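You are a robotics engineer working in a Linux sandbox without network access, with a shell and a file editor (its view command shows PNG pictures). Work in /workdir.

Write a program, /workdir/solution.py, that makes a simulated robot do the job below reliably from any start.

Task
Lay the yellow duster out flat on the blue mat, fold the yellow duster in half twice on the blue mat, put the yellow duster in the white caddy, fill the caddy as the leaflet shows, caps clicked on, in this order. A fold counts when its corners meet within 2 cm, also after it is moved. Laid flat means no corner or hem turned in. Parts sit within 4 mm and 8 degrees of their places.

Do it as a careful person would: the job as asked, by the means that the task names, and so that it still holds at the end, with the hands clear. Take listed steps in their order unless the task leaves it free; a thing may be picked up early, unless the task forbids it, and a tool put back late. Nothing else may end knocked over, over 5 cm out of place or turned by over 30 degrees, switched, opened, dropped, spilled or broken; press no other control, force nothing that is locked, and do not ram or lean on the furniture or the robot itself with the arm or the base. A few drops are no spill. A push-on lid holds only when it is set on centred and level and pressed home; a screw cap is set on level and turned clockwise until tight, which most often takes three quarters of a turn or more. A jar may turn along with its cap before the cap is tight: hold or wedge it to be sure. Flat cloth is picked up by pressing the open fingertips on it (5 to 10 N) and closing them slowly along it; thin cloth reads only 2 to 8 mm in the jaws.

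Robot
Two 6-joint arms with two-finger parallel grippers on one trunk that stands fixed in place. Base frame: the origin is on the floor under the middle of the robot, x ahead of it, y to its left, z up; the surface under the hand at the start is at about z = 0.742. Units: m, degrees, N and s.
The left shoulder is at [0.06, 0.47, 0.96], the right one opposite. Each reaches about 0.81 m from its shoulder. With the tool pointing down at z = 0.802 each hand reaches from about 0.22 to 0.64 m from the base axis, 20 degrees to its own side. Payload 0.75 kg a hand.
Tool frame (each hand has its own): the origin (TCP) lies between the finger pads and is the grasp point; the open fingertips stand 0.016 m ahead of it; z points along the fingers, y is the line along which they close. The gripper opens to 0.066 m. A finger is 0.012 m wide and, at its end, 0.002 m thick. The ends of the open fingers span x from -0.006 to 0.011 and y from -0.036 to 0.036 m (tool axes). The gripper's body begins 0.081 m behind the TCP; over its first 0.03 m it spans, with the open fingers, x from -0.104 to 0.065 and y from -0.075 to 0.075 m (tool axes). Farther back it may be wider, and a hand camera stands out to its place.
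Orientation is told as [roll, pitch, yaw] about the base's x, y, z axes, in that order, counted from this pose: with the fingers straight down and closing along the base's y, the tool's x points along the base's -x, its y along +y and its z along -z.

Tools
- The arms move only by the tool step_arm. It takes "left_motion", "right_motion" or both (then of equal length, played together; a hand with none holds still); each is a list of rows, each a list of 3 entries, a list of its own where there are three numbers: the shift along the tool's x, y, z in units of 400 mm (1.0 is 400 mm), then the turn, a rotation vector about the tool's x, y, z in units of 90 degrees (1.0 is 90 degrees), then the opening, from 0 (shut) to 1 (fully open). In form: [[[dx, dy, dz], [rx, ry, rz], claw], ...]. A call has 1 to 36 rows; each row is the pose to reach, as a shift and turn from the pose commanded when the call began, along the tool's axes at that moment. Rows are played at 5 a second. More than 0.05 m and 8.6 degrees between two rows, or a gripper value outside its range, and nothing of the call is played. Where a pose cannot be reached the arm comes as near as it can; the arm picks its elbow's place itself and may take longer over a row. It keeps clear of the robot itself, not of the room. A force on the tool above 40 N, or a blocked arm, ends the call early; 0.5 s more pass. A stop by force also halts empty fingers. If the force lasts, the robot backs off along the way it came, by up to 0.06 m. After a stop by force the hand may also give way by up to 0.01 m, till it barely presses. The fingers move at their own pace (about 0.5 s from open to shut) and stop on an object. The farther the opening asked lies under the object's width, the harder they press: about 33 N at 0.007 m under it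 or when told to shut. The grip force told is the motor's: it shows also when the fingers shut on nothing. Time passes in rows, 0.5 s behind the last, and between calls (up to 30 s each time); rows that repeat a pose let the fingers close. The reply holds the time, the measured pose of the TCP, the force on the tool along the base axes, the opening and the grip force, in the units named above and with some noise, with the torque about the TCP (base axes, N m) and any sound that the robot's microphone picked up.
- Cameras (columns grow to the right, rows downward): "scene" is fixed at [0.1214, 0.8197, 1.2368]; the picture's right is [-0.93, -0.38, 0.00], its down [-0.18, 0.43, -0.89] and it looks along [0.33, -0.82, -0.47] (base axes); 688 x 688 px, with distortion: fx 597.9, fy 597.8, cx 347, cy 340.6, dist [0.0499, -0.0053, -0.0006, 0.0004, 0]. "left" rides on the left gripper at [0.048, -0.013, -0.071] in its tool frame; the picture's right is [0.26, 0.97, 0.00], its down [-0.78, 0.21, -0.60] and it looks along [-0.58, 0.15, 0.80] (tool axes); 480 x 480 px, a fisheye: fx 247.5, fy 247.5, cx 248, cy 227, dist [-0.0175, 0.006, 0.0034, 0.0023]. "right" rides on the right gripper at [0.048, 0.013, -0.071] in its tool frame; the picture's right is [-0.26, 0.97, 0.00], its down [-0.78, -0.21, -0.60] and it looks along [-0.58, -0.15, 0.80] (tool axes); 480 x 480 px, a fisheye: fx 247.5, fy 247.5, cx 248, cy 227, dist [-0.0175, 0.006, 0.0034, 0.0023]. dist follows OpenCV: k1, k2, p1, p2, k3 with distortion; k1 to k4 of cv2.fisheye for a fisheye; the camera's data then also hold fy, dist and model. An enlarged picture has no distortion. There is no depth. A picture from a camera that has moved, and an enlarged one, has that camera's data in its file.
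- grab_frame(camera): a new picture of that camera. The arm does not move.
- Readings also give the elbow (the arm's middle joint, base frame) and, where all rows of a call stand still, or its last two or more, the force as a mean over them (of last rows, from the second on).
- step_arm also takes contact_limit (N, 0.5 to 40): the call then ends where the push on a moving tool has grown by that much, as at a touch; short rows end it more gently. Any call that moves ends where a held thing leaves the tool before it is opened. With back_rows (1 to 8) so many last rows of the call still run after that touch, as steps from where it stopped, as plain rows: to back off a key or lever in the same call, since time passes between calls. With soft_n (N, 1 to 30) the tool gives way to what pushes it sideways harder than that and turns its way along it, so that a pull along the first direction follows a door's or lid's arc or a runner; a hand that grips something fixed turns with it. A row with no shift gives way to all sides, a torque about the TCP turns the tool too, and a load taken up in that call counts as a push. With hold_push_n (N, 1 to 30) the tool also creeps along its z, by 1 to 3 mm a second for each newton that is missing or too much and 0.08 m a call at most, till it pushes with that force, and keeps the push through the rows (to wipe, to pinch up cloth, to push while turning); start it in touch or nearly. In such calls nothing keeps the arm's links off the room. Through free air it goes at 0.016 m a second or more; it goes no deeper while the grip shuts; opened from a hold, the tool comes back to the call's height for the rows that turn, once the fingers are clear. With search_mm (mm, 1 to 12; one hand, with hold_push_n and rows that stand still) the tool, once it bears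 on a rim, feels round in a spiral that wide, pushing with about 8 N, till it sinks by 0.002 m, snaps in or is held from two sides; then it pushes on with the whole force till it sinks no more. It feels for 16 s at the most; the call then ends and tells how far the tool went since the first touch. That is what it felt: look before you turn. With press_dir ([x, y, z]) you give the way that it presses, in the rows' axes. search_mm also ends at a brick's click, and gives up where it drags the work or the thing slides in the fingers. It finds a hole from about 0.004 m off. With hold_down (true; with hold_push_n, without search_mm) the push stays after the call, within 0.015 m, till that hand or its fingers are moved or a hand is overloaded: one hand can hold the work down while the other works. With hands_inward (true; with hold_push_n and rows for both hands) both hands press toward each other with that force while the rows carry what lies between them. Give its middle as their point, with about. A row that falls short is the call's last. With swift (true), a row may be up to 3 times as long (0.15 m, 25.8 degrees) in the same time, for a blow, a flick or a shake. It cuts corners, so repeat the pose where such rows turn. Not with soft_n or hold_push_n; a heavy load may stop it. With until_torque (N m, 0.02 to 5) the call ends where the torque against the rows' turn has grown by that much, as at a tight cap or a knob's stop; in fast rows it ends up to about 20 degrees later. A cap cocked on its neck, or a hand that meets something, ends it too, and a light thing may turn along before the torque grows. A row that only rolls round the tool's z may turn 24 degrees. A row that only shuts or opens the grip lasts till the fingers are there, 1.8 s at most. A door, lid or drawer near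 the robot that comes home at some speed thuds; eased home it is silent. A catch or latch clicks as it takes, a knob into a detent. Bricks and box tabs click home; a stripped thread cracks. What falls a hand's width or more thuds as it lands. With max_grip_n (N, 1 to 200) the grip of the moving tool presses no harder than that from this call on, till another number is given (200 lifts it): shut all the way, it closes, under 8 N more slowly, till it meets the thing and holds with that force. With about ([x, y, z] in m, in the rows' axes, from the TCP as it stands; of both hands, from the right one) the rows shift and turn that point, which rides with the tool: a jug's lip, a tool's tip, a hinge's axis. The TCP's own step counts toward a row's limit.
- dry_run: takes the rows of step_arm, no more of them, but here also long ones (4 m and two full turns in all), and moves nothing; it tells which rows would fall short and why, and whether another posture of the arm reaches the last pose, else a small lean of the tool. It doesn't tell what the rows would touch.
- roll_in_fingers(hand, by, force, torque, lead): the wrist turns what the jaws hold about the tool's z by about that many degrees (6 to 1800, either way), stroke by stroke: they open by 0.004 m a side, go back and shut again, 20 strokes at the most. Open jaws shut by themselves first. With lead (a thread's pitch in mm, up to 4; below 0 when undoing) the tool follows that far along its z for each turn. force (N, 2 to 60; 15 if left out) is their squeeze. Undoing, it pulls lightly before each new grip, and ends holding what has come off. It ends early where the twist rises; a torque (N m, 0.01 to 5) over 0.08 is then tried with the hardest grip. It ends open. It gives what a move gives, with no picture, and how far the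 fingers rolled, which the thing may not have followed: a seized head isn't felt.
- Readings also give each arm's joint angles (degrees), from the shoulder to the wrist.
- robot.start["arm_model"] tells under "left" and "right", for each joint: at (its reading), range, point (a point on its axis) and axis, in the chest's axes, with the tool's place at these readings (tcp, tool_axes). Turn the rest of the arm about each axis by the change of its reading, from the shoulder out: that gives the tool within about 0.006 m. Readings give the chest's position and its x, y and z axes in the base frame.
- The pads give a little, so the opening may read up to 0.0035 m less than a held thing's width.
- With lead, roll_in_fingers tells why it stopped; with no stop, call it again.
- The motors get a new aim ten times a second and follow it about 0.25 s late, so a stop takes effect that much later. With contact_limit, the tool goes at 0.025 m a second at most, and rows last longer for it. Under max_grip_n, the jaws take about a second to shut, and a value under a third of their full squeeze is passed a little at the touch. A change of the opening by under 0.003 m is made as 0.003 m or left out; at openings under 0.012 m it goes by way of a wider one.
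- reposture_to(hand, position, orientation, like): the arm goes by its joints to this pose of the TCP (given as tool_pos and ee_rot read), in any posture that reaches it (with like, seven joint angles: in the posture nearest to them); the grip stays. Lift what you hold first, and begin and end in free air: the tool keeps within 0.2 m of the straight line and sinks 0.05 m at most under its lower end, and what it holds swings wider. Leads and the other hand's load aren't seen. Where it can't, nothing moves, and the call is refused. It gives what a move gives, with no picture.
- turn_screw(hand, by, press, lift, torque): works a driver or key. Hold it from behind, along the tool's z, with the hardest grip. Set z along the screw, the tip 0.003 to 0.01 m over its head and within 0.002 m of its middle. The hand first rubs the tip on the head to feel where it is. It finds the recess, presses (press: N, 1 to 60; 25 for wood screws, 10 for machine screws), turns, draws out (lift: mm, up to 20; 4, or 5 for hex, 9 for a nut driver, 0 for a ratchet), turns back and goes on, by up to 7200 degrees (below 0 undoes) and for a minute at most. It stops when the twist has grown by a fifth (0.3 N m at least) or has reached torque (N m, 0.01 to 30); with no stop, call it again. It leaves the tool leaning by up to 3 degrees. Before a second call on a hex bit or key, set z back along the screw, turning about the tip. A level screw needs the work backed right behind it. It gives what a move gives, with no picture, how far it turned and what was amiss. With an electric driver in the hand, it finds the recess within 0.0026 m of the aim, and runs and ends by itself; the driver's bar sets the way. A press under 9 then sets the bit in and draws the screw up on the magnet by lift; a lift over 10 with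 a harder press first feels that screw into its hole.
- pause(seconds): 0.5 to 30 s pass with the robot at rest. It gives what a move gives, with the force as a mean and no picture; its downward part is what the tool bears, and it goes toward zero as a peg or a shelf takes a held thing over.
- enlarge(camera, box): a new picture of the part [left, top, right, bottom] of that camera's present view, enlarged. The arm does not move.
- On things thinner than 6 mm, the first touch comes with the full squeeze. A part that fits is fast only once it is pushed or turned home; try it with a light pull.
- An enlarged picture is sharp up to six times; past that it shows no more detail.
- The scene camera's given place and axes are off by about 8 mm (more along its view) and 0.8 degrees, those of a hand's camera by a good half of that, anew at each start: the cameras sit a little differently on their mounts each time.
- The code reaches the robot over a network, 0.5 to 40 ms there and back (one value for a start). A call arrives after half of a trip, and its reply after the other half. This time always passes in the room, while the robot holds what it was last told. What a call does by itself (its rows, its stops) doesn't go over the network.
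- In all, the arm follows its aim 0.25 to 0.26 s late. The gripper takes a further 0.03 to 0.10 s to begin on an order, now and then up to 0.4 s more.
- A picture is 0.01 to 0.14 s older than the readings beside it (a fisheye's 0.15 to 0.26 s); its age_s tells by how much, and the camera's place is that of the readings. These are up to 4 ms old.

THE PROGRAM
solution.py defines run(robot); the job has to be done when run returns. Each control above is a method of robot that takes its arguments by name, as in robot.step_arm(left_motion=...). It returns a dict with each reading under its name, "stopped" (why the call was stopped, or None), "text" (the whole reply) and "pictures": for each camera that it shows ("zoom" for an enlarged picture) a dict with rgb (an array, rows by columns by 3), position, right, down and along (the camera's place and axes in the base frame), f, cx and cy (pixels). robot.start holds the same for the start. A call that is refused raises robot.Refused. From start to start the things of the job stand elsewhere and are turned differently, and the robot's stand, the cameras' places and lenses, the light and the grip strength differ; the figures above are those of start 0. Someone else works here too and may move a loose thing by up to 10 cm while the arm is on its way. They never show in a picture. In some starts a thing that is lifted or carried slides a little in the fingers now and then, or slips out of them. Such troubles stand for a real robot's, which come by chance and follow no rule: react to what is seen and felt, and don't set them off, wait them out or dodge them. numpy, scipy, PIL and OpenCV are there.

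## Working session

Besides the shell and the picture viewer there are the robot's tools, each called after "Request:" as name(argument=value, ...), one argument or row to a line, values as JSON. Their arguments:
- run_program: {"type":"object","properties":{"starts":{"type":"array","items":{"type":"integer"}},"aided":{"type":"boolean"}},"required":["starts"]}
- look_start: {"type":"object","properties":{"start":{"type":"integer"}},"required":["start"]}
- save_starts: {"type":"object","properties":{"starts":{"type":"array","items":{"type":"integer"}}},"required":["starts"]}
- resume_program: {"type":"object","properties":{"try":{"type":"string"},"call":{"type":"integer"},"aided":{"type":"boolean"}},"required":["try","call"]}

Start 0 reads:
t: 0.0
left_tool_pos: [0.3336, 0.2531, 1.073]
left_ee_rot: [0.8, 0.9, -0.1]
left_force: [-0.2, 0.2, -0.5]
left_ft_torque: [-0.01, 0.04, 0.03]
left_grip_width: 0.066
left_grip_force: 0.0
left_joint angles: [38.4, -1.2, 0.0, 89.0, 0.0, 93.4, 38.3]
left_elbow: [0.1021, 0.4371, 1.2611]
right_tool_pos: [0.3492, -0.0404, 0.9997]
right_ee_rot: [-1.1, 0.8, 0.4]
right_force: [-0.5, 0.4, 0.7]
right_ft_torque: [-0.01, 0.02, 0.03]
right_grip_width: 0.066
right_grip_force: 0.0
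right_joint angles: [56.1, 36.0, 0.0, 48.0, 0.1, 97.5, 55.6]
right_elbow: [0.1848, -0.2839, 1.1681]
chest position: [0.0001, -0.0001, 0.9601]
chest axes: [[1.0, -0.0002, 0.0], [0.0002, 1.0, 0.0], [0.0, 0.0, 1.0]]
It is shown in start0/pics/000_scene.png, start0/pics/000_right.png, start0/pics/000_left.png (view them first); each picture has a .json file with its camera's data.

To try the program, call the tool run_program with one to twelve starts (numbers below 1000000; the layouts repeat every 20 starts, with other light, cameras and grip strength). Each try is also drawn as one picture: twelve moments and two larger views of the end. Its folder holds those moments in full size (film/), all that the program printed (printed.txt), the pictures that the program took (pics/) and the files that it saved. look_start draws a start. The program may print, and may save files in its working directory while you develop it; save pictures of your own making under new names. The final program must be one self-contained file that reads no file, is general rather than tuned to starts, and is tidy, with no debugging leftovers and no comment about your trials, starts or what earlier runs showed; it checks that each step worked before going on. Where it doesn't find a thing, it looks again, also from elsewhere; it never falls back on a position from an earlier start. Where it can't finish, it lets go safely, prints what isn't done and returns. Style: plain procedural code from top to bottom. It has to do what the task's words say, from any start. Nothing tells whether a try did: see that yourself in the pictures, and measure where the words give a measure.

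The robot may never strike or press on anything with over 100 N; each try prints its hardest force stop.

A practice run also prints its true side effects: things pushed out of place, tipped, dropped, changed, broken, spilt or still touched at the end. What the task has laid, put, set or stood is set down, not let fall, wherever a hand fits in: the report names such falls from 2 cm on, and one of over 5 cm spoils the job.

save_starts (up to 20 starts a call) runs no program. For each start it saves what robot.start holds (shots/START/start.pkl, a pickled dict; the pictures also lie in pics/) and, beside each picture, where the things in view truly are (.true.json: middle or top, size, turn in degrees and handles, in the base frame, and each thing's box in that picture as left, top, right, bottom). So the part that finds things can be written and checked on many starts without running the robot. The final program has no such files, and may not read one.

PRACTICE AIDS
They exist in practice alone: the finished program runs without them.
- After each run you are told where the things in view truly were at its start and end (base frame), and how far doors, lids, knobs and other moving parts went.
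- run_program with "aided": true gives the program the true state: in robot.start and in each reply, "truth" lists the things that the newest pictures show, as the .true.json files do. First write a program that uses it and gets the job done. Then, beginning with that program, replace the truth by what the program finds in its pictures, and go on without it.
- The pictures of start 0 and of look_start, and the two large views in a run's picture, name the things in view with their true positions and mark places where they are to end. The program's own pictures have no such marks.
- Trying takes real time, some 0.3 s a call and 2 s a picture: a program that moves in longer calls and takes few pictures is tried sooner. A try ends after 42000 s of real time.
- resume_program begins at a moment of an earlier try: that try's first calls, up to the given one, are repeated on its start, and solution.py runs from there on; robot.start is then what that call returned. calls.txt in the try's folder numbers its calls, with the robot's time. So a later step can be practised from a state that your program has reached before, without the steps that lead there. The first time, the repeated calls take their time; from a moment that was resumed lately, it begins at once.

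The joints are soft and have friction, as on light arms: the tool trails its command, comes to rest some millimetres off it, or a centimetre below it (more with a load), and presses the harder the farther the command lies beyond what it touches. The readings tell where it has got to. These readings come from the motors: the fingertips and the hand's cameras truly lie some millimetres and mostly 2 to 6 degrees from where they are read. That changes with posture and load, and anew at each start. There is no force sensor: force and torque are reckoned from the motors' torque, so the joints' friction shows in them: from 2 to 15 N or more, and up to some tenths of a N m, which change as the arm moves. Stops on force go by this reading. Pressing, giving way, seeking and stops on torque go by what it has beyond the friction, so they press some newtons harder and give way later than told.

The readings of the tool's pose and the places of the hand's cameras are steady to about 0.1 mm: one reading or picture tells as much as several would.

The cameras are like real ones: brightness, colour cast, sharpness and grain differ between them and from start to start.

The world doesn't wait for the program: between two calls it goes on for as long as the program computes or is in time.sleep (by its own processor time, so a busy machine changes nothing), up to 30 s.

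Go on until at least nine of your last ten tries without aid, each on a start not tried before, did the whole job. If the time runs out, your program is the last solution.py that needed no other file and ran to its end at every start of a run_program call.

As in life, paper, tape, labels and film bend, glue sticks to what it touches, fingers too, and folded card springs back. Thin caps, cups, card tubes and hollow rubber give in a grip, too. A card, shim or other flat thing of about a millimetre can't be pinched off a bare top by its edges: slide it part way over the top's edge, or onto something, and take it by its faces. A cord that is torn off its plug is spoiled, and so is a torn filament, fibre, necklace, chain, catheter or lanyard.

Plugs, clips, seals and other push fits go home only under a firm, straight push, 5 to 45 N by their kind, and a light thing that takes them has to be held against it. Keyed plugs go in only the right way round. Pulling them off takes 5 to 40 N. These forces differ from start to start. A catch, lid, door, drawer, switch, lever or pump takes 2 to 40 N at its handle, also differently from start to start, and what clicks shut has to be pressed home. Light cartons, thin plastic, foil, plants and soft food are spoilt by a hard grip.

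```bash
cd /workdir; ls -laR . | head -50; cat start0/pics/*.json; nproc; free -g; python3 -c "import numpy, scipy, cv2, PIL; print(numpy.__version__, scipy.__version__, cv2.__version__, PIL.__version__)"; pip list 2>/dev/null
```

```text
.:
total 16
drwxr-xr-x  4 agent agent 4096 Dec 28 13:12 .
drwxr-xr-x 22 root  root  4096 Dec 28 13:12 ..
drwxr-xr-x  2 agent agent 4096 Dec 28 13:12 pics
drwxr-xr-x  3 agent agent 4096 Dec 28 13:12 start0

./pics:
total 8
drwxr-xr-x 2 agent agent 4096 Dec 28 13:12 .
drwxr-xr-x 4 agent agent 4096 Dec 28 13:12 ..

./start0:
total 12
drwxr-xr-x 3 agent agent 4096 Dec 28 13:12 .
drwxr-xr-x 4 agent agent 4096 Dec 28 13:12 ..
drwxr-xr-x 2 agent agent 4096 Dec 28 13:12 pics

./start0/pics:
total 1348
drwxr-xr-x 2 agent agent   4096 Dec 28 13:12 .
drwxr-xr-x 3 agent agent   4096 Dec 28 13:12 ..
-rw-r--r-- 1 agent agent    272 Jan  1  1970 000_left.json
-rw-r--r-- 1 agent agent 312063 Jan  1  1970 000_left.png
-rw-r--r-- 1 agent agent    276 Jan  1  1970 000_right.json
-rw-r--r-- 1 agent agent 344817 Jan  1  1970 000_right.png
-rw-r--r-- 1 agent agent    277 Jan  1  1970 000_scene.json
-rw-r--r-- 1 agent agent 692803 Jan  1  1970 000_scene.png
{"position": [0.2861, 0.2398, 1.1441], "right": [-0.2549, 0.9668, 0.0163], "down": [0.7852, 0.1972, 0.587], "along": [0.5643, 0.1623, -0.8094], "f": 247.5, "cx": 248.0, "cy": 227.0, "fy": 247.5, "dist": [-0.0175, 0.006, 0.0034, 0.0023], "model": "fisheye", "age_s": 0.172}{"position": [0.3015, -0.0269, 1.0713], "right": [0.2487, 0.9683, -0.0232], "down": [0.7856, -0.1877, 0.5895], "along": [0.5665, -0.1648, -0.8074], "f": 247.5, "cx": 248.0, "cy": 227.0, "fy": 247.5, "dist": [-0.0175, 0.006, 0.0034, 0.0023], "model": "fisheye", "age_s": 0.199}{"position": [0.1214, 0.8197, 1.2368], "right": [-0.9264, -0.3765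, 0.0], "down": [-0.1753, 0.4313, -0.885], "along": [0.3332, -0.8199, -0.4656], "f": 597.9, "cx": 347.0, "cy": 340.6, "fy": 597.8, "dist": [0.0499, -0.0053, -0.0006, 0.0004, 0], "model": "radial", "age_s": 0.095}2
               total        used        free      shared  buff/cache   available
Mem:               3           0           3           0           0           3
Swap:              0           0           0
2.3.5 1.16.1 4.12.0 12.3.0
```

View /workdir/start0/pics/000_scene.png

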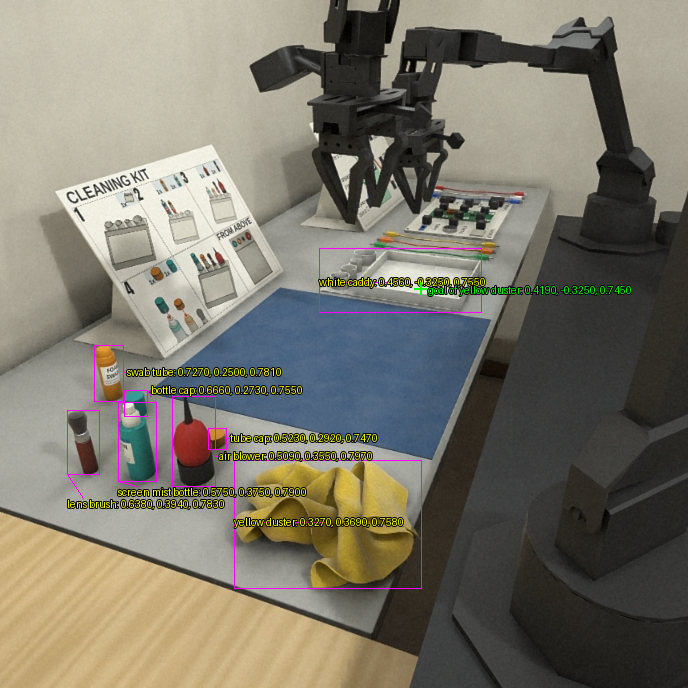

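View /workdir/start0/pics/000_right.png

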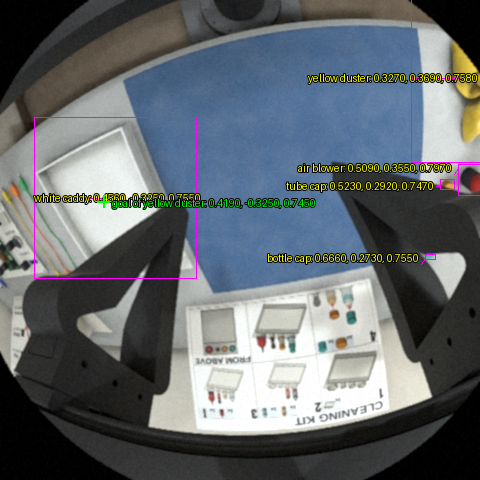

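View /workdir/start0/pics/000_left.png

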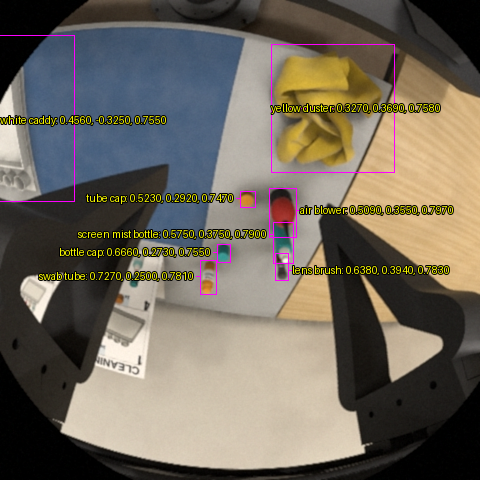

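Request:
save_starts(
  starts=[0,1,2,3,4,5,6,7,8,9,10,11,12,13,14,15,16,17,18,19],
)

```text
shots/0: start.pkl, pics/000_scene.true.json, pics/000_right.true.json, pics/000_left.true.json
shots/1: start.pkl, pics/000_scene.true.json, pics/000_right.true.json, pics/000_left.true.json
shots/2: start.pkl, pics/000_scene.true.json, pics/000_right.true.json, pics/000_left.true.json
shots/3: start.pkl, pics/000_scene.true.json, pics/000_right.true.json, pics/000_left.true.json
shots/4: start.pkl, pics/000_scene.true.json, pics/000_right.true.json, pics/000_left.true.json
shots/5: start.pkl, pics/000_scene.true.json, pics/000_right.true.json, pics/000_left.true.json
shots/6: start.pkl, pics/000_scene.true.json, pics/000_right.true.json, pics/000_left.true.json
shots/7: start.pkl, pics/000_scene.true.json, pics/000_right.true.json, pics/000_left.true.json
shots/8: start.pkl, pics/000_scene.true.json, pics/000_right.true.json, pics/000_left.true.json
shots/9: start.pkl, pics/000_scene.true.json, pics/000_right.true.json, pics/000_left.true.json
shots/10: start.pkl, pics/000_scene.true.json, pics/000_right.true.json, pics/000_left.true.json
shots/11: start.pkl, pics/000_scene.true.json, pics/000_right.true.json, pics/000_left.true.json
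shots/12: start.pkl, pics/000_scene.true.json, pics/000_right.true.json, pics/000_left.true.json
shots/13: start.pkl, pics/000_scene.true.json, pics/000_right.true.json, pics/000_left.true.json
shots/14: start.pkl, pics/000_scene.true.json, pics/000_right.true.json, pics/000_left.true.json
shots/15: start.pkl, pics/000_scene.true.json, pics/000_right.true.json, pics/000_left.true.json
shots/16: start.pkl, pics/000_scene.true.json, pics/000_right.true.json, pics/000_left.true.json
shots/17: start.pkl, pics/000_scene.true.json, pics/000_right.true.json, pics/000_left.true.json
shots/18: start.pkl, pics/000_scene.true.json, pics/000_right.true.json, pics/000_left.true.json
shots/19: start.pkl, pics/000_scene.true.json, pics/000_right.true.json, pics/000_left.true.json
```

```bash
cd /workdir; ls -R shots/0; cat shots/0/pics/000_scene.true.json; python3 -c "
import pickle
d=pickle.load(open('shots/0/start.pkl','rb'))
for k,v in d.items():
    if k=='pictures':
        for c,p in v.items(): print(c,{a:(b.shape if a=='rgb' else b) for a,b in p.items()})
    else: print(k,':',v)
"
```

```text
shots/0:
pics
start.pkl

shots/0/pics:
000_left.json
000_left.png
000_left.true.json
000_right.json
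000_right.png
000_right.true.json
000_scene.json
000_scene.png
000_scene.true.json
{"time_s": 0.0, "things": [{"name": "yellow duster", "centre": [0.327, 0.369, 0.758], "corners": [[0.435, 0.328, 0.741], [0.406, 0.43, 0.759], [0.258, 0.451, 0.763], [0.257, 0.298, 0.748]], "top_z": 0.805, "own_corners": [[0.385, 0.414, 0.741], [0.435, 0.328, 0.741], [0.224, 0.361, 0.745], [0.305, 0.459, 0.746]], "lies_open": 0.26, "box": [234, 460, 421, 588]}, {"name": "blue mat", "top": [0.466, 0.01, 0.742], "size": [0.426, 0.436], "yaw": -90.0}, {"name": "white caddy", "top": [0.419, -0.325, 0.745], "size": [0.204, 0.204], "yaw": -90.0}, {"name": "screen mist bottle", "centre": [0.575, 0.375, 0.79], "size": [0.032, 0.032, 0.101], "yaw": 123.0, "tilt": 0, "foot_top_z": [0.74, 0.841], "box": [118, 402, 156, 481]}, {"name": "swab tube", "centre": [0.727, 0.25, 0.781], "size": [0.026, 0.026, 0.082], "yaw": -96.0, "tilt": 0, "foot_top_z": [0.74, 0.822], "box": [94, 345, 123, 401]}, {"name": "lens brush", "centre": [0.638, 0.394, 0.783], "size": [0.022, 0.022, 0.086], "yaw": -24.0, "tilt": 0, "foot_top_z": [0.74, 0.826], "box": [67, 410, 99, 474]}, {"name": "air blower", "centre": [0.509, 0.355, 0.797], "size": [0.044, 0.044, 0.115], "yaw": -179.0, "tilt": 0, "foot_top_z": [0.74, 0.855], "box": [172, 396, 215, 486]}, {"name": "bottle cap", "centre": [0.666, 0.273, 0.755], "size": [0.027, 0.027, 0.03], "yaw": -170.0, "tilt": 0, "foot_top_z": [0.74, 0.769], "box": [124, 390, 147, 416]}, {"name": "tube cap", "centre": [0.523, 0.292, 0.747], "size": [0.027, 0.027, 0.015], "yaw": -34.0, "tilt": 0, "foot_top_z": [0.74, 0.755], "box": [208, 428, 226, 449]}, {"name": "white caddy", "centre": [0.456, -0.325, 0.755], "size": [0.216, 0.29, 0.03], "yaw": -90.0, "tilt": 0, "foot_top_z": [0.74, 0.77], "box":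 [319, 248, 481, 312]}]}stopped : None
text : t: 0.0
left_tool_pos: [0.3336, 0.2531, 1.073]
left_ee_rot: [0.8, 0.9, -0.1]
left_force: [-0.2, 0.2, -0.5]
left_ft_torque: [-0.01, 0.04, 0.03]
left_grip_width: 0.066
left_grip_force: 0.0
left_joint angles: [38.4, -1.2, 0.0, 89.0, 0.0, 93.4, 38.3]
left_elbow: [0.1021, 0.4371, 1.2611]
right_tool_pos: [0.3492, -0.0404, 0.9997]
right_ee_rot: [-1.1, 0.8, 0.4]
right_force: [-0.5, 0.4, 0.7]
right_ft_torque: [-0.01, 0.02, 0.03]
right_grip_width: 0.066
right_grip_force: 0.0
right_joint angles: [56.1, 36.0, 0.0, 48.0, 0.1, 97.5, 55.6]
right_elbow: [0.1848, -0.2839, 1.1681]
chest position: [0.0001, -0.0001, 0.9601]
chest axes: [[1.0, -0.0002, 0.0], [0.0002, 1.0, 0.0], [0.0, 0.0, 1.0]]
t : 0.0
left_tool_pos : [0.3336, 0.2531, 1.073]
left_ee_rot : [0.8, 0.9, -0.1]
left_force : [-0.2, 0.2, -0.5]
left_ft_torque : [-0.01, 0.04, 0.03]
left_grip_width : 0.066
left_grip_force : 0.0
left_joint angles : [38.4, -1.2, 0.0, 89.0, 0.0, 93.4, 38.3]
left_elbow : [0.1021, 0.4371, 1.2611]
right_tool_pos : [0.3492, -0.0404, 0.9997]
right_ee_rot : [-1.1, 0.8, 0.4]
right_force : [-0.5, 0.4, 0.7]
right_ft_torque : [-0.01, 0.02, 0.03]
right_grip_width : 0.066
right_grip_force : 0.0
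right_joint angles : [56.1, 36.0, 0.0, 48.0, 0.1, 97.5, 55.6]
right_elbow : [0.1848, -0.2839, 1.1681]
chest position : [0.0001, -0.0001, 0.9601]
chest axes : [[1.0, -0.0002, 0.0], [0.0002, 1.0, 0.0], [0.0, 0.0, 1.0]]
scene {'position': array([0.1214, 0.8197, 1.2368]), 'right': array([-0.9264, -0.3765,  0.    ]), 'down': array([-0.1753,  0.4313, -0.885 ]), 'along': array([ 0.3332, -0.8199, -0.4656]), 'f': 597.9, 'cx': 347.0, 'cy': 340.6, 'fy': 597.8, 'dist': array([ 0.0499, -0.0053, -0.0006,  0.0004,  0.    ]), 'model': 'radial', 'age_s': 0.095, 'rgb': (688, 688, 3)}
right {'position': array([ 0.3015, -0.0269,  1.0713]), 'right': array([ 0.2487,  0.9683, -0.0232]), 'down': array([ 0.7856, -0.1877,  0.5895]), 'along': array([ 0.5665, -0.1648, -0.8074]), 'f': 247.5, 'cx': 248.0, 'cy': 227.0, 'fy': 247.5, 'dist': array([-0.0175,  0.006 ,  0.0034,  0.0023]), 'model': 'fisheye', 'age_s': 0.199, 'rgb': (480, 480, 3)}
left {'position': array([0.2861, 0.2398, 1.1441]), 'right': array([-0.2549,  0.9668,  0.0163]), 'down': array([0.7852, 0.1972, 0.587 ]), 'along': array([ 0.5643,  0.1623, -0.8094]), 'f': 247.5, 'cx': 248.0, 'cy': 227.0, 'fy': 247.5, 'dist': array([-0.0175,  0.006 ,  0.0034,  0.0023]), 'model': 'fisheye', 'age_s': 0.172, 'rgb': (480, 480, 3)}
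arm_model : {'left': {'at': [38.43, -1.17, 0.0, 88.96, -0.03, 93.41, 38.32], 'range': [[-175.0, 175.0], [-104.0, 70.0], [0.0, 0.0], [2.0, 178.0], [-175.0, 175.0], [-105.0, 126.0], [-175.0, 175.0]], 'point': [[0.06, 0.47, -0.048], [0.06, 0.47, 0.0], [0.06, 0.47, 0.0], [0.1018, 0.4368, 0.3012], [0.2584, 0.3126, 0.3089], [0.3367, 0.2505, 0.3127], [0.335, 0.2519, 0.208]], 'axis': [[0.0, 0.0, -1.0], [0.6216, 0.7833, 0.0], [0.0, 0.0, 0.0], [0.6216, 0.7833, 0.0], [-0.7828, 0.6211, -0.0385], [0.6216, 0.7834, 0.0006], [0.0161, -0.0135, 0.9998]], 'slides': [False, False, False, False, False, False, False], 'tcp': [0.3335, 0.2532, 0.113], 'tool_axes': [[-0.9999, 0.0011, 0.0153], [0.0013, 0.9999, 0.0135], [-0.0153, 0.0135, -0.9998]]}, 'right': {'at': [56.06, 35.96, 0.0, 47.96, 0.06, 97.48, 55.61], 'range': [[-175.0, 175.0], [-104.0, 70.0], [0.0, 0.0], [2.0, 178.0], [-175.0, 175.0], [-105.0, 126.0], [-175.0, 175.0]], 'point': [[0.06, -0.47, -0.0481], [0.06, -0.47, 0.0], [0.06, -0.47, 0.0], [0.1853, -0.2839, 0.2079], [0.2963, -0.1189, 0.2291], [0.3519, -0.0364, 0.2397], [0.3503, -0.0385, 0.135]], 'axis': [[0.0, 0.0, 1.0], [-0.8296, 0.5584, 0.0], [0.0, 0.0, 0.0], [-0.8296, 0.5584, 0.0], [0.5552, 0.8249, 0.106], [-0.8296, 0.5583, 0.0011], [-0.0144, -0.0195, -0.9997]], 'slides': [False, False, False, False, False, False, False], 'tcp': [0.349, -0.0403, 0.04], 'tool_axes': [[-0.9999, -0.0069, 0.0138], [-0.0072, 0.9998, -0.0194], [-0.0136, -0.0195, -0.9997]]}}
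```

```bash
cd /workdir; mkdir -p v; python3 -c "
import pickle,numpy as np,cv2
from PIL import Image
ims=[]
for s in range(20):
    d=pickle.load(open(f'shots/{s}/start.pkl','rb'))
    im=d['pictures']['scene']['rgb'].copy()
    cv2.putText(im,str(s),(10,40),0,1.2,(255,0,0),2)
    ims.append(im)
for k in range(4):
    a=ims[k*6:k*6+6]
    while len(a)<6:a.append(a[0]*0)
    Image.fromarray(np.vstack([np.hstack(a[:3]),np.hstack(a[3:])])).save(f'v/sc{k}.png')
"
```

```text
(no output)
```

View /workdir/v/sc0.png

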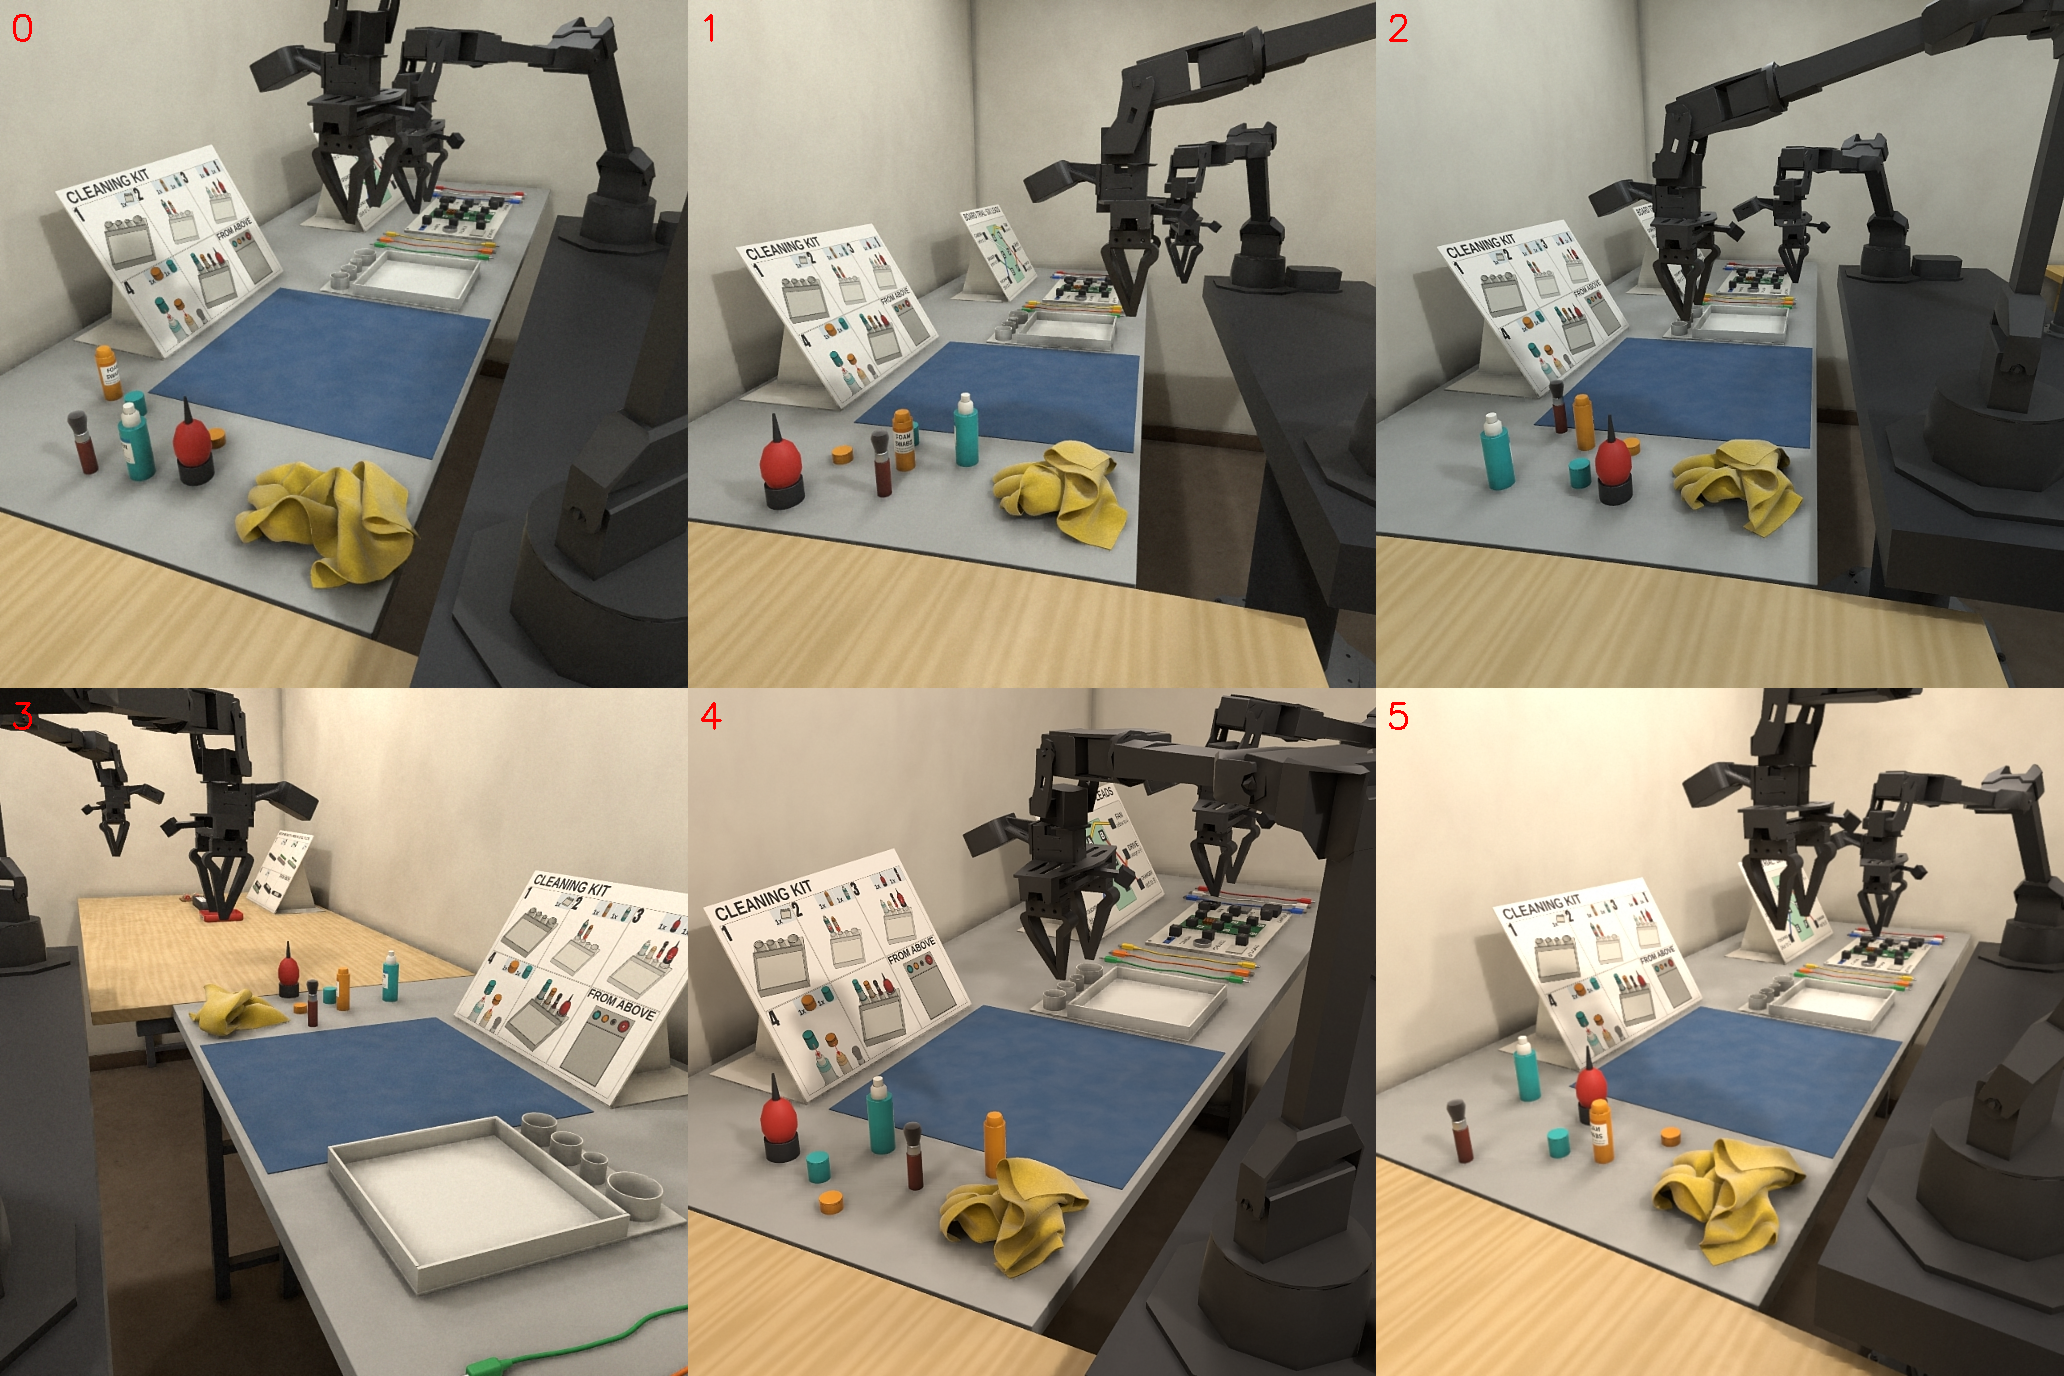

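```bash
cd /workdir; python3 -c "
import json
for s in range(20):
    d=json.load(open(f'shots/{s}/pics/000_scene.true.json'))
    print('==',s)
    o=[]
    for t in d['things']:
        n=t['name']
        if n=='yellow duster': o.append(f\"duster {t['centre']} top {t['top_z']} open {t['lies_open']}\")
        elif 'top' in t: o.append(f\"{n.split()[-1]} {t['top']} {t['size']} {t['yaw']}\")
        else: o.append(f\"{n} {t['centre'][:2]}\"+(f\" {t['size']} {t['yaw']}\" if n=='white caddy' or s<3 else '')+(' TILT' if t['tilt'] else ''))
    print('; '.join(o))
"
```

```text
== 0
duster [0.327, 0.369, 0.758] top 0.805 open 0.26; mat [0.466, 0.01, 0.742] [0.426, 0.436] -90.0; caddy [0.419, -0.325, 0.745] [0.204, 0.204] -90.0; screen mist bottle [0.575, 0.375] [0.032, 0.032, 0.101] 123.0; swab tube [0.727, 0.25] [0.026, 0.026, 0.082] -96.0; lens brush [0.638, 0.394] [0.022, 0.022, 0.086] -24.0; air blower [0.509, 0.355] [0.044, 0.044, 0.115] -179.0; bottle cap [0.666, 0.273] [0.027, 0.027, 0.03] -170.0; tube cap [0.523, 0.292] [0.027, 0.027, 0.015] -34.0; white caddy [0.456, -0.325] [0.216, 0.29, 0.03] -90.0
== 1
duster [0.426, 0.451, 0.761] top 0.802 open 0.19; mat [0.566, 0.11, 0.742] [0.426, 0.436] -90.0; caddy [0.519, -0.225, 0.745] [0.204, 0.204] -90.0; screen mist bottle [0.572, 0.397] [0.032, 0.032, 0.101] 58.0; swab tube [0.649, 0.429] [0.026, 0.026, 0.082] -156.0; lens brush [0.647, 0.492] [0.022, 0.022, 0.086] -173.0; air blower [0.758, 0.528] [0.044, 0.044, 0.115] -164.0; bottle cap [0.671, 0.367] [0.027, 0.027, 0.03] 152.0; tube cap [0.742, 0.429] [0.027, 0.027, 0.015] -61.0; white caddy [0.556, -0.225] [0.216, 0.29, 0.03] -90.0
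== 2
duster [0.333, 0.437, 0.762] top 0.8 open 0.19; mat [0.466, 0.11, 0.742] [0.426, 0.436] -90.0; caddy [0.419, -0.225, 0.745] [0.204, 0.204] -90.0; screen mist bottle [0.646, 0.475] [0.032, 0.032, 0.101] 6.0; swab tube [0.575, 0.372] [0.026, 0.026, 0.082] 16.0; lens brush [0.633, 0.334] [0.022, 0.022, 0.086] 28.0; air blower [0.488, 0.477] [0.044, 0.044, 0.115] 88.0; bottle cap [0.544, 0.458] [0.027, 0.027, 0.03] -107.0; tube cap [0.505, 0.374] [0.027, 0.027, 0.015] -125.0; white caddy [0.456, -0.225] [0.216, 0.29, 0.03] -90.0
== 3
duster [0.422, 0.28, 0.762] top 0.807 open 0.2; mat [0.566, -0.04, 0.742] [0.426, 0.436] -90.0; caddy [0.519, -0.375, 0.745] [0.204, 0.204] -90.0; screen mist bottle [0.756, 0.314]; swab tube [0.642, 0.286]; lens brush [0.555, 0.211]; air blower [0.572, 0.415]; bottle cap [0.634, 0.339]; tube cap [0.559, 0.297]; white caddy [0.556, -0.375] [0.216, 0.29, 0.03] -90.0
== 4
duster [0.377, 0.344, 0.763] top 0.817 open 0.18; mat [0.516, 0.01, 0.742] [0.426, 0.436] -90.0; caddy [0.469, -0.325, 0.745] [0.204, 0.204] -90.0; screen mist bottle [0.608, 0.275]; swab tube [0.449, 0.261]; lens brush [0.52, 0.33]; air blower [0.712, 0.345]; bottle cap [0.636, 0.366]; tube cap [0.582, 0.41]
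== 5
duster [0.328, 0.459, 0.761] top 0.802 open 0.21; mat [0.466, 0.11, 0.742] [0.426, 0.436] -90.0; caddy [0.419, -0.225, 0.745] [0.204, 0.204] -90.0; screen mist bottle [0.716, 0.377]; swab tube [0.51, 0.458]; lens brush [0.666, 0.54]; air blower [0.586, 0.384]; bottle cap [0.57, 0.474]; tube cap [0.454, 0.386]; white caddy [0.456, -0.225] [0.216, 0.29, 0.03] -90.0
== 6
duster [0.377, 0.298, 0.763] top 0.809 open 0.2; mat [0.516, -0.04, 0.742] [0.426, 0.436] -90.0; caddy [0.469, -0.375, 0.745] [0.204, 0.204] -90.0; screen mist bottle [0.701, 0.258]; swab tube [0.556, 0.229]; lens brush [0.522, 0.295]; air blower [0.624, 0.235]; bottle cap [0.701, 0.357]; tube cap [0.592, 0.299]
== 7
duster [0.335, 0.326, 0.76] top 0.804 open 0.25; mat [0.466, 0.01, 0.742] [0.426, 0.436] -90.0; caddy [0.419, -0.325, 0.745] [0.204, 0.204] -90.0; screen mist bottle [0.484, 0.277]; swab tube [0.519, 0.389]; lens brush [0.679, 0.234]; air blower [0.573, 0.282]; bottle cap [0.709, 0.373]; tube cap [0.576, 0.376]
== 8
duster [0.329, 0.267, 0.76] top 0.804 open 0.2; mat [0.466, -0.09, 0.742] [0.426, 0.436] -90.0; caddy [0.419, -0.425, 0.745] [0.204, 0.204] -90.0; screen mist bottle [0.674, 0.309]; swab tube [0.469, 0.2]; lens brush [0.621, 0.323]; air blower [0.605, 0.249]; bottle cap [0.714, 0.254]; tube cap [0.583, 0.164]; white caddy [0.456, -0.425] [0.216, 0.29, 0.03] -90.0
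== 9
duster [0.384, 0.365, 0.762] top 0.822 open 0.21; mat [0.516, 0.01, 0.742] [0.426, 0.436] -90.0; caddy [0.469, -0.325, 0.745] [0.204, 0.204] -90.0; screen mist bottle [0.621, 0.29]; swab tube [0.716, 0.288]; lens brush [0.511, 0.352]; air blower [0.696, 0.416]; bottle cap [0.605, 0.409]; tube cap [0.543, 0.305]
== 10
duster [0.339, 0.316, 0.761] top 0.812 open 0.19; mat [0.466, 0.01, 0.742] [0.426, 0.436] -90.0; caddy [0.419, -0.325, 0.745] [0.204, 0.204] -90.0; screen mist bottle [0.544, 0.328]; swab tube [0.539, 0.439]; lens brush [0.731, 0.357]; air blower [0.645, 0.288]; bottle cap [0.459, 0.354]; tube cap [0.663, 0.444]; white caddy [0.456, -0.325] [0.216, 0.29, 0.03] -90.0
== 11
duster [0.325, 0.344, 0.763] top 0.807 open 0.19; mat [0.466, 0.01, 0.742] [0.426, 0.436] -90.0; caddy [0.419, -0.325, 0.745] [0.204, 0.204] -90.0; screen mist bottle [0.463, 0.29]; swab tube [0.701, 0.358]; lens brush [0.715, 0.269]; air blower [0.58, 0.289]; bottle cap [0.376, 0.449]; tube cap [0.518, 0.386]
== 12
duster [0.324, 0.448, 0.757] top 0.803 open 0.26; mat [0.466, 0.11, 0.742] [0.426, 0.436] -90.0; caddy [0.419, -0.225, 0.745] [0.204, 0.204] -90.0; screen mist bottle [0.476, 0.442]; swab tube [0.631, 0.5]; lens brush [0.702, 0.44]; air blower [0.565, 0.443]; bottle cap [0.733, 0.329]; tube cap [0.553, 0.359]; white caddy [0.456, -0.225] [0.216, 0.29, 0.03] -90.0
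== 13
duster [0.328, 0.327, 0.764] top 0.802 open 0.19; mat [0.466, 0.01, 0.742] [0.426, 0.436] -90.0; caddy [0.419, -0.325, 0.745] [0.204, 0.204] -90.0; screen mist bottle [0.534, 0.283]; swab tube [0.594, 0.273]; lens brush [0.483, 0.314]; air blower [0.532, 0.374]; bottle cap [0.677, 0.417]; tube cap [0.474, 0.258]; white caddy [0.456, -0.325] [0.216, 0.29, 0.03] -90.0
== 14
duster [0.344, 0.231, 0.762] top 0.799 open 0.21; mat [0.466, -0.09, 0.742] [0.426, 0.436] -90.0; caddy [0.419, -0.425, 0.745] [0.204, 0.204] -90.0; screen mist bottle [0.552, 0.344]; swab tube [0.777, 0.229]; lens brush [0.6, 0.192]; air blower [0.486, 0.246]; bottle cap [0.696, 0.239]; tube cap [0.609, 0.275]; white caddy [0.456, -0.425] [0.216, 0.29, 0.03] -90.0
== 15
duster [0.335, 0.323, 0.762] top 0.821 open 0.21; mat [0.466, 0.01, 0.742] [0.426, 0.436] -90.0; caddy [0.419, -0.325, 0.745] [0.204, 0.204] -90.0; screen mist bottle [0.547, 0.267]; swab tube [0.545, 0.331]; lens brush [0.698, 0.268]; air blower [0.758, 0.343]; bottle cap [0.449, 0.411]; tube cap [0.496, 0.32]; white caddy [0.456, -0.325] [0.216, 0.29, 0.03] -90.0
== 16
duster [0.351, 0.332, 0.759] top 0.8 open 0.22; mat [0.466, 0.01, 0.742] [0.426, 0.436] -90.0; caddy [0.419, -0.325, 0.745] [0.204, 0.204] -90.0; screen mist bottle [0.709, 0.268]; swab tube [0.54, 0.338]; lens brush [0.66, 0.33]; air blower [0.738, 0.378]; bottle cap [0.554, 0.266]; tube cap [0.474, 0.388]; white caddy [0.456, -0.325] [0.216, 0.29, 0.03] -90.0
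== 17
duster [0.367, 0.277, 0.766] top 0.814 open 0.2; mat [0.516, -0.04, 0.742] [0.426, 0.436] -90.0; caddy [0.469, -0.375, 0.745] [0.204, 0.204] -90.0; screen mist bottle [0.608, 0.233]; swab tube [0.736, 0.234]; lens brush [0.691, 0.311]; air blower [0.528, 0.382]; bottle cap [0.498, 0.298]; tube cap [0.668, 0.263]
== 18
duster [0.383, 0.427, 0.762] top 0.811 open 0.19; mat [0.516, 0.06, 0.742] [0.426, 0.436] -90.0; caddy [0.469, -0.275, 0.745] [0.204, 0.204] -90.0; screen mist bottle [0.712, 0.445]; swab tube [0.558, 0.332]; lens brush [0.601, 0.416]; air blower [0.519, 0.178]; bottle cap [0.625, 0.319]; tube cap [0.758, 0.378]
== 19
duster [0.394, 0.329, 0.758] top 0.809 open 0.27; mat [0.516, 0.01, 0.742] [0.426, 0.436] -90.0; caddy [0.469, -0.325, 0.745] [0.204, 0.204] -90.0; screen mist bottle [0.748, 0.285]; swab tube [0.784, 0.387]; lens brush [0.451, 0.441]; air blower [0.543, 0.404]; bottle cap [0.726, 0.35]; tube cap [0.676, 0.254]; white caddy [0.506, -0.325] [0.216, 0.29, 0.03] -90.0
```

```bash
cd /workdir; python3 -c "
import pickle,numpy as np,cv2
from PIL import Image
ims=[]
for s in range(6,20):
    d=pickle.load(open(f'shots/{s}/start.pkl','rb'))
    im=cv2.resize(d['pictures']['scene']['rgb'],(400,400),interpolation=cv2.INTER_AREA)
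    cv2.putText(im,str(s),(10,40),0,1.2,(255,0,0),2)
    ims.append(im)
ims.append(ims[0]*0)
Image.fromarray(np.vstack([np.hstack(ims[k*5:k*5+5]) for k in range(3)])).save(f'v/a.png')
for s in range(20):
    d=pickle.load(open(f'shots/{s}/start.pkl','rb'))
    p=d['pictures']['scene']
    print(s,p['position'],p['along'],p['f'],p['rgb'].shape,d['left_tool_pos'],d['right_tool_pos'],d['chest position'],d['arm_model']['left']['point'][1],d['pictures']['left']['f'],d['pictures']['left']['rgb'].shape)
"
```

```text
0 [0.1214 0.8197 1.2368] [ 0.3332 -0.8199 -0.4656] 597.9 (688, 688, 3) [0.3336, 0.2531, 1.073] [0.3492, -0.0404, 0.9997] [0.0001, -0.0001, 0.9601] [0.06, 0.47, 0.0] 247.5 (480, 480, 3)
1 [0.342  1.0161 1.1278] [ 0.1935 -0.9285 -0.3169] 530.8 (688, 688, 3) [0.3613, 0.4515, 1.0007] [0.2867, 0.0005, 0.9465] [0.0, -0.0, 0.96] [0.06, 0.47, 0.0] 247.5 (480, 480, 3)
2 [0.2625 0.9841 1.1436] [ 0.1587 -0.93   -0.3315] 511.4 (688, 688, 3) [0.4033, 0.4092, 0.9828] [0.2852, 0.0269, 0.9455] [-0.0, -0.0001, 0.9599] [0.06, 0.47, 0.0] 247.5 (480, 480, 3)
3 [ 0.1887 -0.8954  1.128 ] [ 0.3386  0.8835 -0.3235] 672.9 (688, 688, 3) [0.2778, 0.7591, 1.0171] [0.3437, -0.0785, 1.012] [0.0, 0.0, 0.96] [0.06, 0.47, 0.0] 247.5 (480, 480, 3)
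4 [-0.0303  1.0954  1.3593] [ 0.4291 -0.8134 -0.3927] 919.3 (688, 688, 3) [0.3397, 0.2844, 1.0501] [0.2829, -0.0551, 1.059] [-0.0, 0.0001, 0.9601] [0.06, 0.47, 0.0] 247.5 (480, 480, 3)
5 [0.065  0.959  1.1773] [ 0.4362 -0.823  -0.364 ] 583.6 (688, 688, 3) [0.2959, 0.3901, 1.069] [0.2867, 0.0037, 0.9898] [0.0001, 0.0, 0.9602] [0.06, 0.47, 0.0] 247.5 (480, 480, 3)
6 [ 0.1577 -0.859   1.2441] [ 0.3342  0.834  -0.4391] 621.1 (688, 688, 3) [0.2709, 0.7626, 0.9631] [0.2835, -0.0547, 1.0654] [0.0001, -0.0001, 0.9601] [0.06, 0.47, 0.0] 247.5 (480, 480, 3)
7 [0.0925 1.2002 1.2897] [ 0.3149 -0.8896 -0.3309] 919.3 (688, 688, 3) [0.4207, 0.3348, 1.0353] [0.2874, -0.015, 1.0486] [-0.0002, -0.0001, 0.96] [0.06, 0.47, 0.0] 247.5 (480, 480, 3)
8 [ 0.0578 -0.9039  1.2011] [ 0.3664  0.8439 -0.392 ] 645.6 (688, 688, 3) [0.2911, 0.75, 1.0527] [0.3284, -0.1296, 1.0116] [-0.0001, -0.0002, 0.96] [0.06, 0.47, 0.0] 247.5 (480, 480, 3)
9 [ 0.3185 -0.8598  1.2234] [ 0.1845  0.8819 -0.4339] 694.6 (688, 688, 3) [0.425, 0.3112, 1.0001] [0.2867, -0.0173, 1.0499] [-0.0002, 0.0, 0.9599] [0.06, 0.47, 0.0] 247.5 (480, 480, 3)
10 [ 0.1359 -0.8557  1.0717] [ 0.3497  0.9027 -0.2505] 791.9 (688, 688, 3) [0.2327, 0.7839, 1.0166] [0.3498, -0.0318, 0.9791] [0.0002, 0.0002, 0.9599] [0.06, 0.47, 0.0] 247.5 (480, 480, 3)
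11 [0.3136 0.9022 1.2089] [ 0.0824 -0.9017 -0.4245] 535.7 (688, 688, 3) [0.3247, 0.2638, 1.0452] [0.2843, -0.0463, 1.0565] [0.0, -0.0001, 0.9599] [0.06, 0.47, 0.0] 247.5 (480, 480, 3)
12 [-0.0113  1.2654  1.2494] [ 0.3783 -0.8682 -0.3211] 919.3 (688, 688, 3) [0.3148, 0.3647, 1.073] [0.2841, 0.032, 0.9455] [-0.0001, -0.0002, 0.96] [0.06, 0.47, 0.0] 247.5 (480, 480, 3)
13 [0.0572 0.8944 1.0697] [ 0.4701 -0.8548 -0.22  ] 648.4 (688, 688, 3) [0.4523, 0.3869, 1.0327] [0.3492, -0.0424, 1.0212] [-0.0, -0.0001, 0.9599] [0.06, 0.47, 0.0] 247.5 (480, 480, 3)
14 [ 0.2012 -0.9381  1.1742] [ 0.2344  0.8909 -0.3891] 696.9 (688, 688, 3) [0.2959, 0.7444, 1.0156] [0.3359, -0.1062, 0.9742] [-0.0, 0.0, 0.96] [0.06, 0.47, 0.0] 247.5 (480, 480, 3)
15 [-0.0486  0.7678  1.1663] [ 0.6331 -0.6841 -0.3623] 789.6 (688, 688, 3) [0.3135, 0.3197, 1.0407] [0.2848, -0.0367, 1.0463] [-0.0002, 0.0001, 0.9599] [0.06, 0.47, 0.0] 247.5 (480, 480, 3)
16 [0.0116 1.4966 1.2663] [ 0.3206 -0.9141 -0.2482] 919.3 (688, 688, 3) [0.248, 0.7765, 1.0634] [0.2838, -0.046, 1.0439] [0.0001, 0.0002, 0.96] [0.06, 0.47, 0.0] 247.5 (480, 480, 3)
17 [-0.2179  1.4276  1.3998] [ 0.4235 -0.8461 -0.3237] 919.3 (688, 688, 3) [0.4667, 0.2914, 0.9764] [0.2862, -0.0337, 1.058] [-0.0002, 0.0, 0.96] [0.06, 0.47, 0.0] 247.5 (480, 480, 3)
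18 [ 0.3561 -0.809   1.2923] [ 0.1436  0.8545 -0.4992] 716.8 (688, 688, 3) [0.3478, 0.3848, 1.0184] [0.2871, -0.0076, 1.0377] [-0.0, -0.0, 0.96] [0.06, 0.47, 0.0] 247.5 (480, 480, 3)
19 [0.2472 0.9065 1.1177] [ 0.2722 -0.9136 -0.3021] 512.0 (688, 688, 3) [0.438, 0.3458, 1.014] [0.3473, -0.0547, 0.9921] [0.0, 0.0001, 0.9599] [0.06, 0.47, 0.0] 247.5 (480, 480, 3)
```

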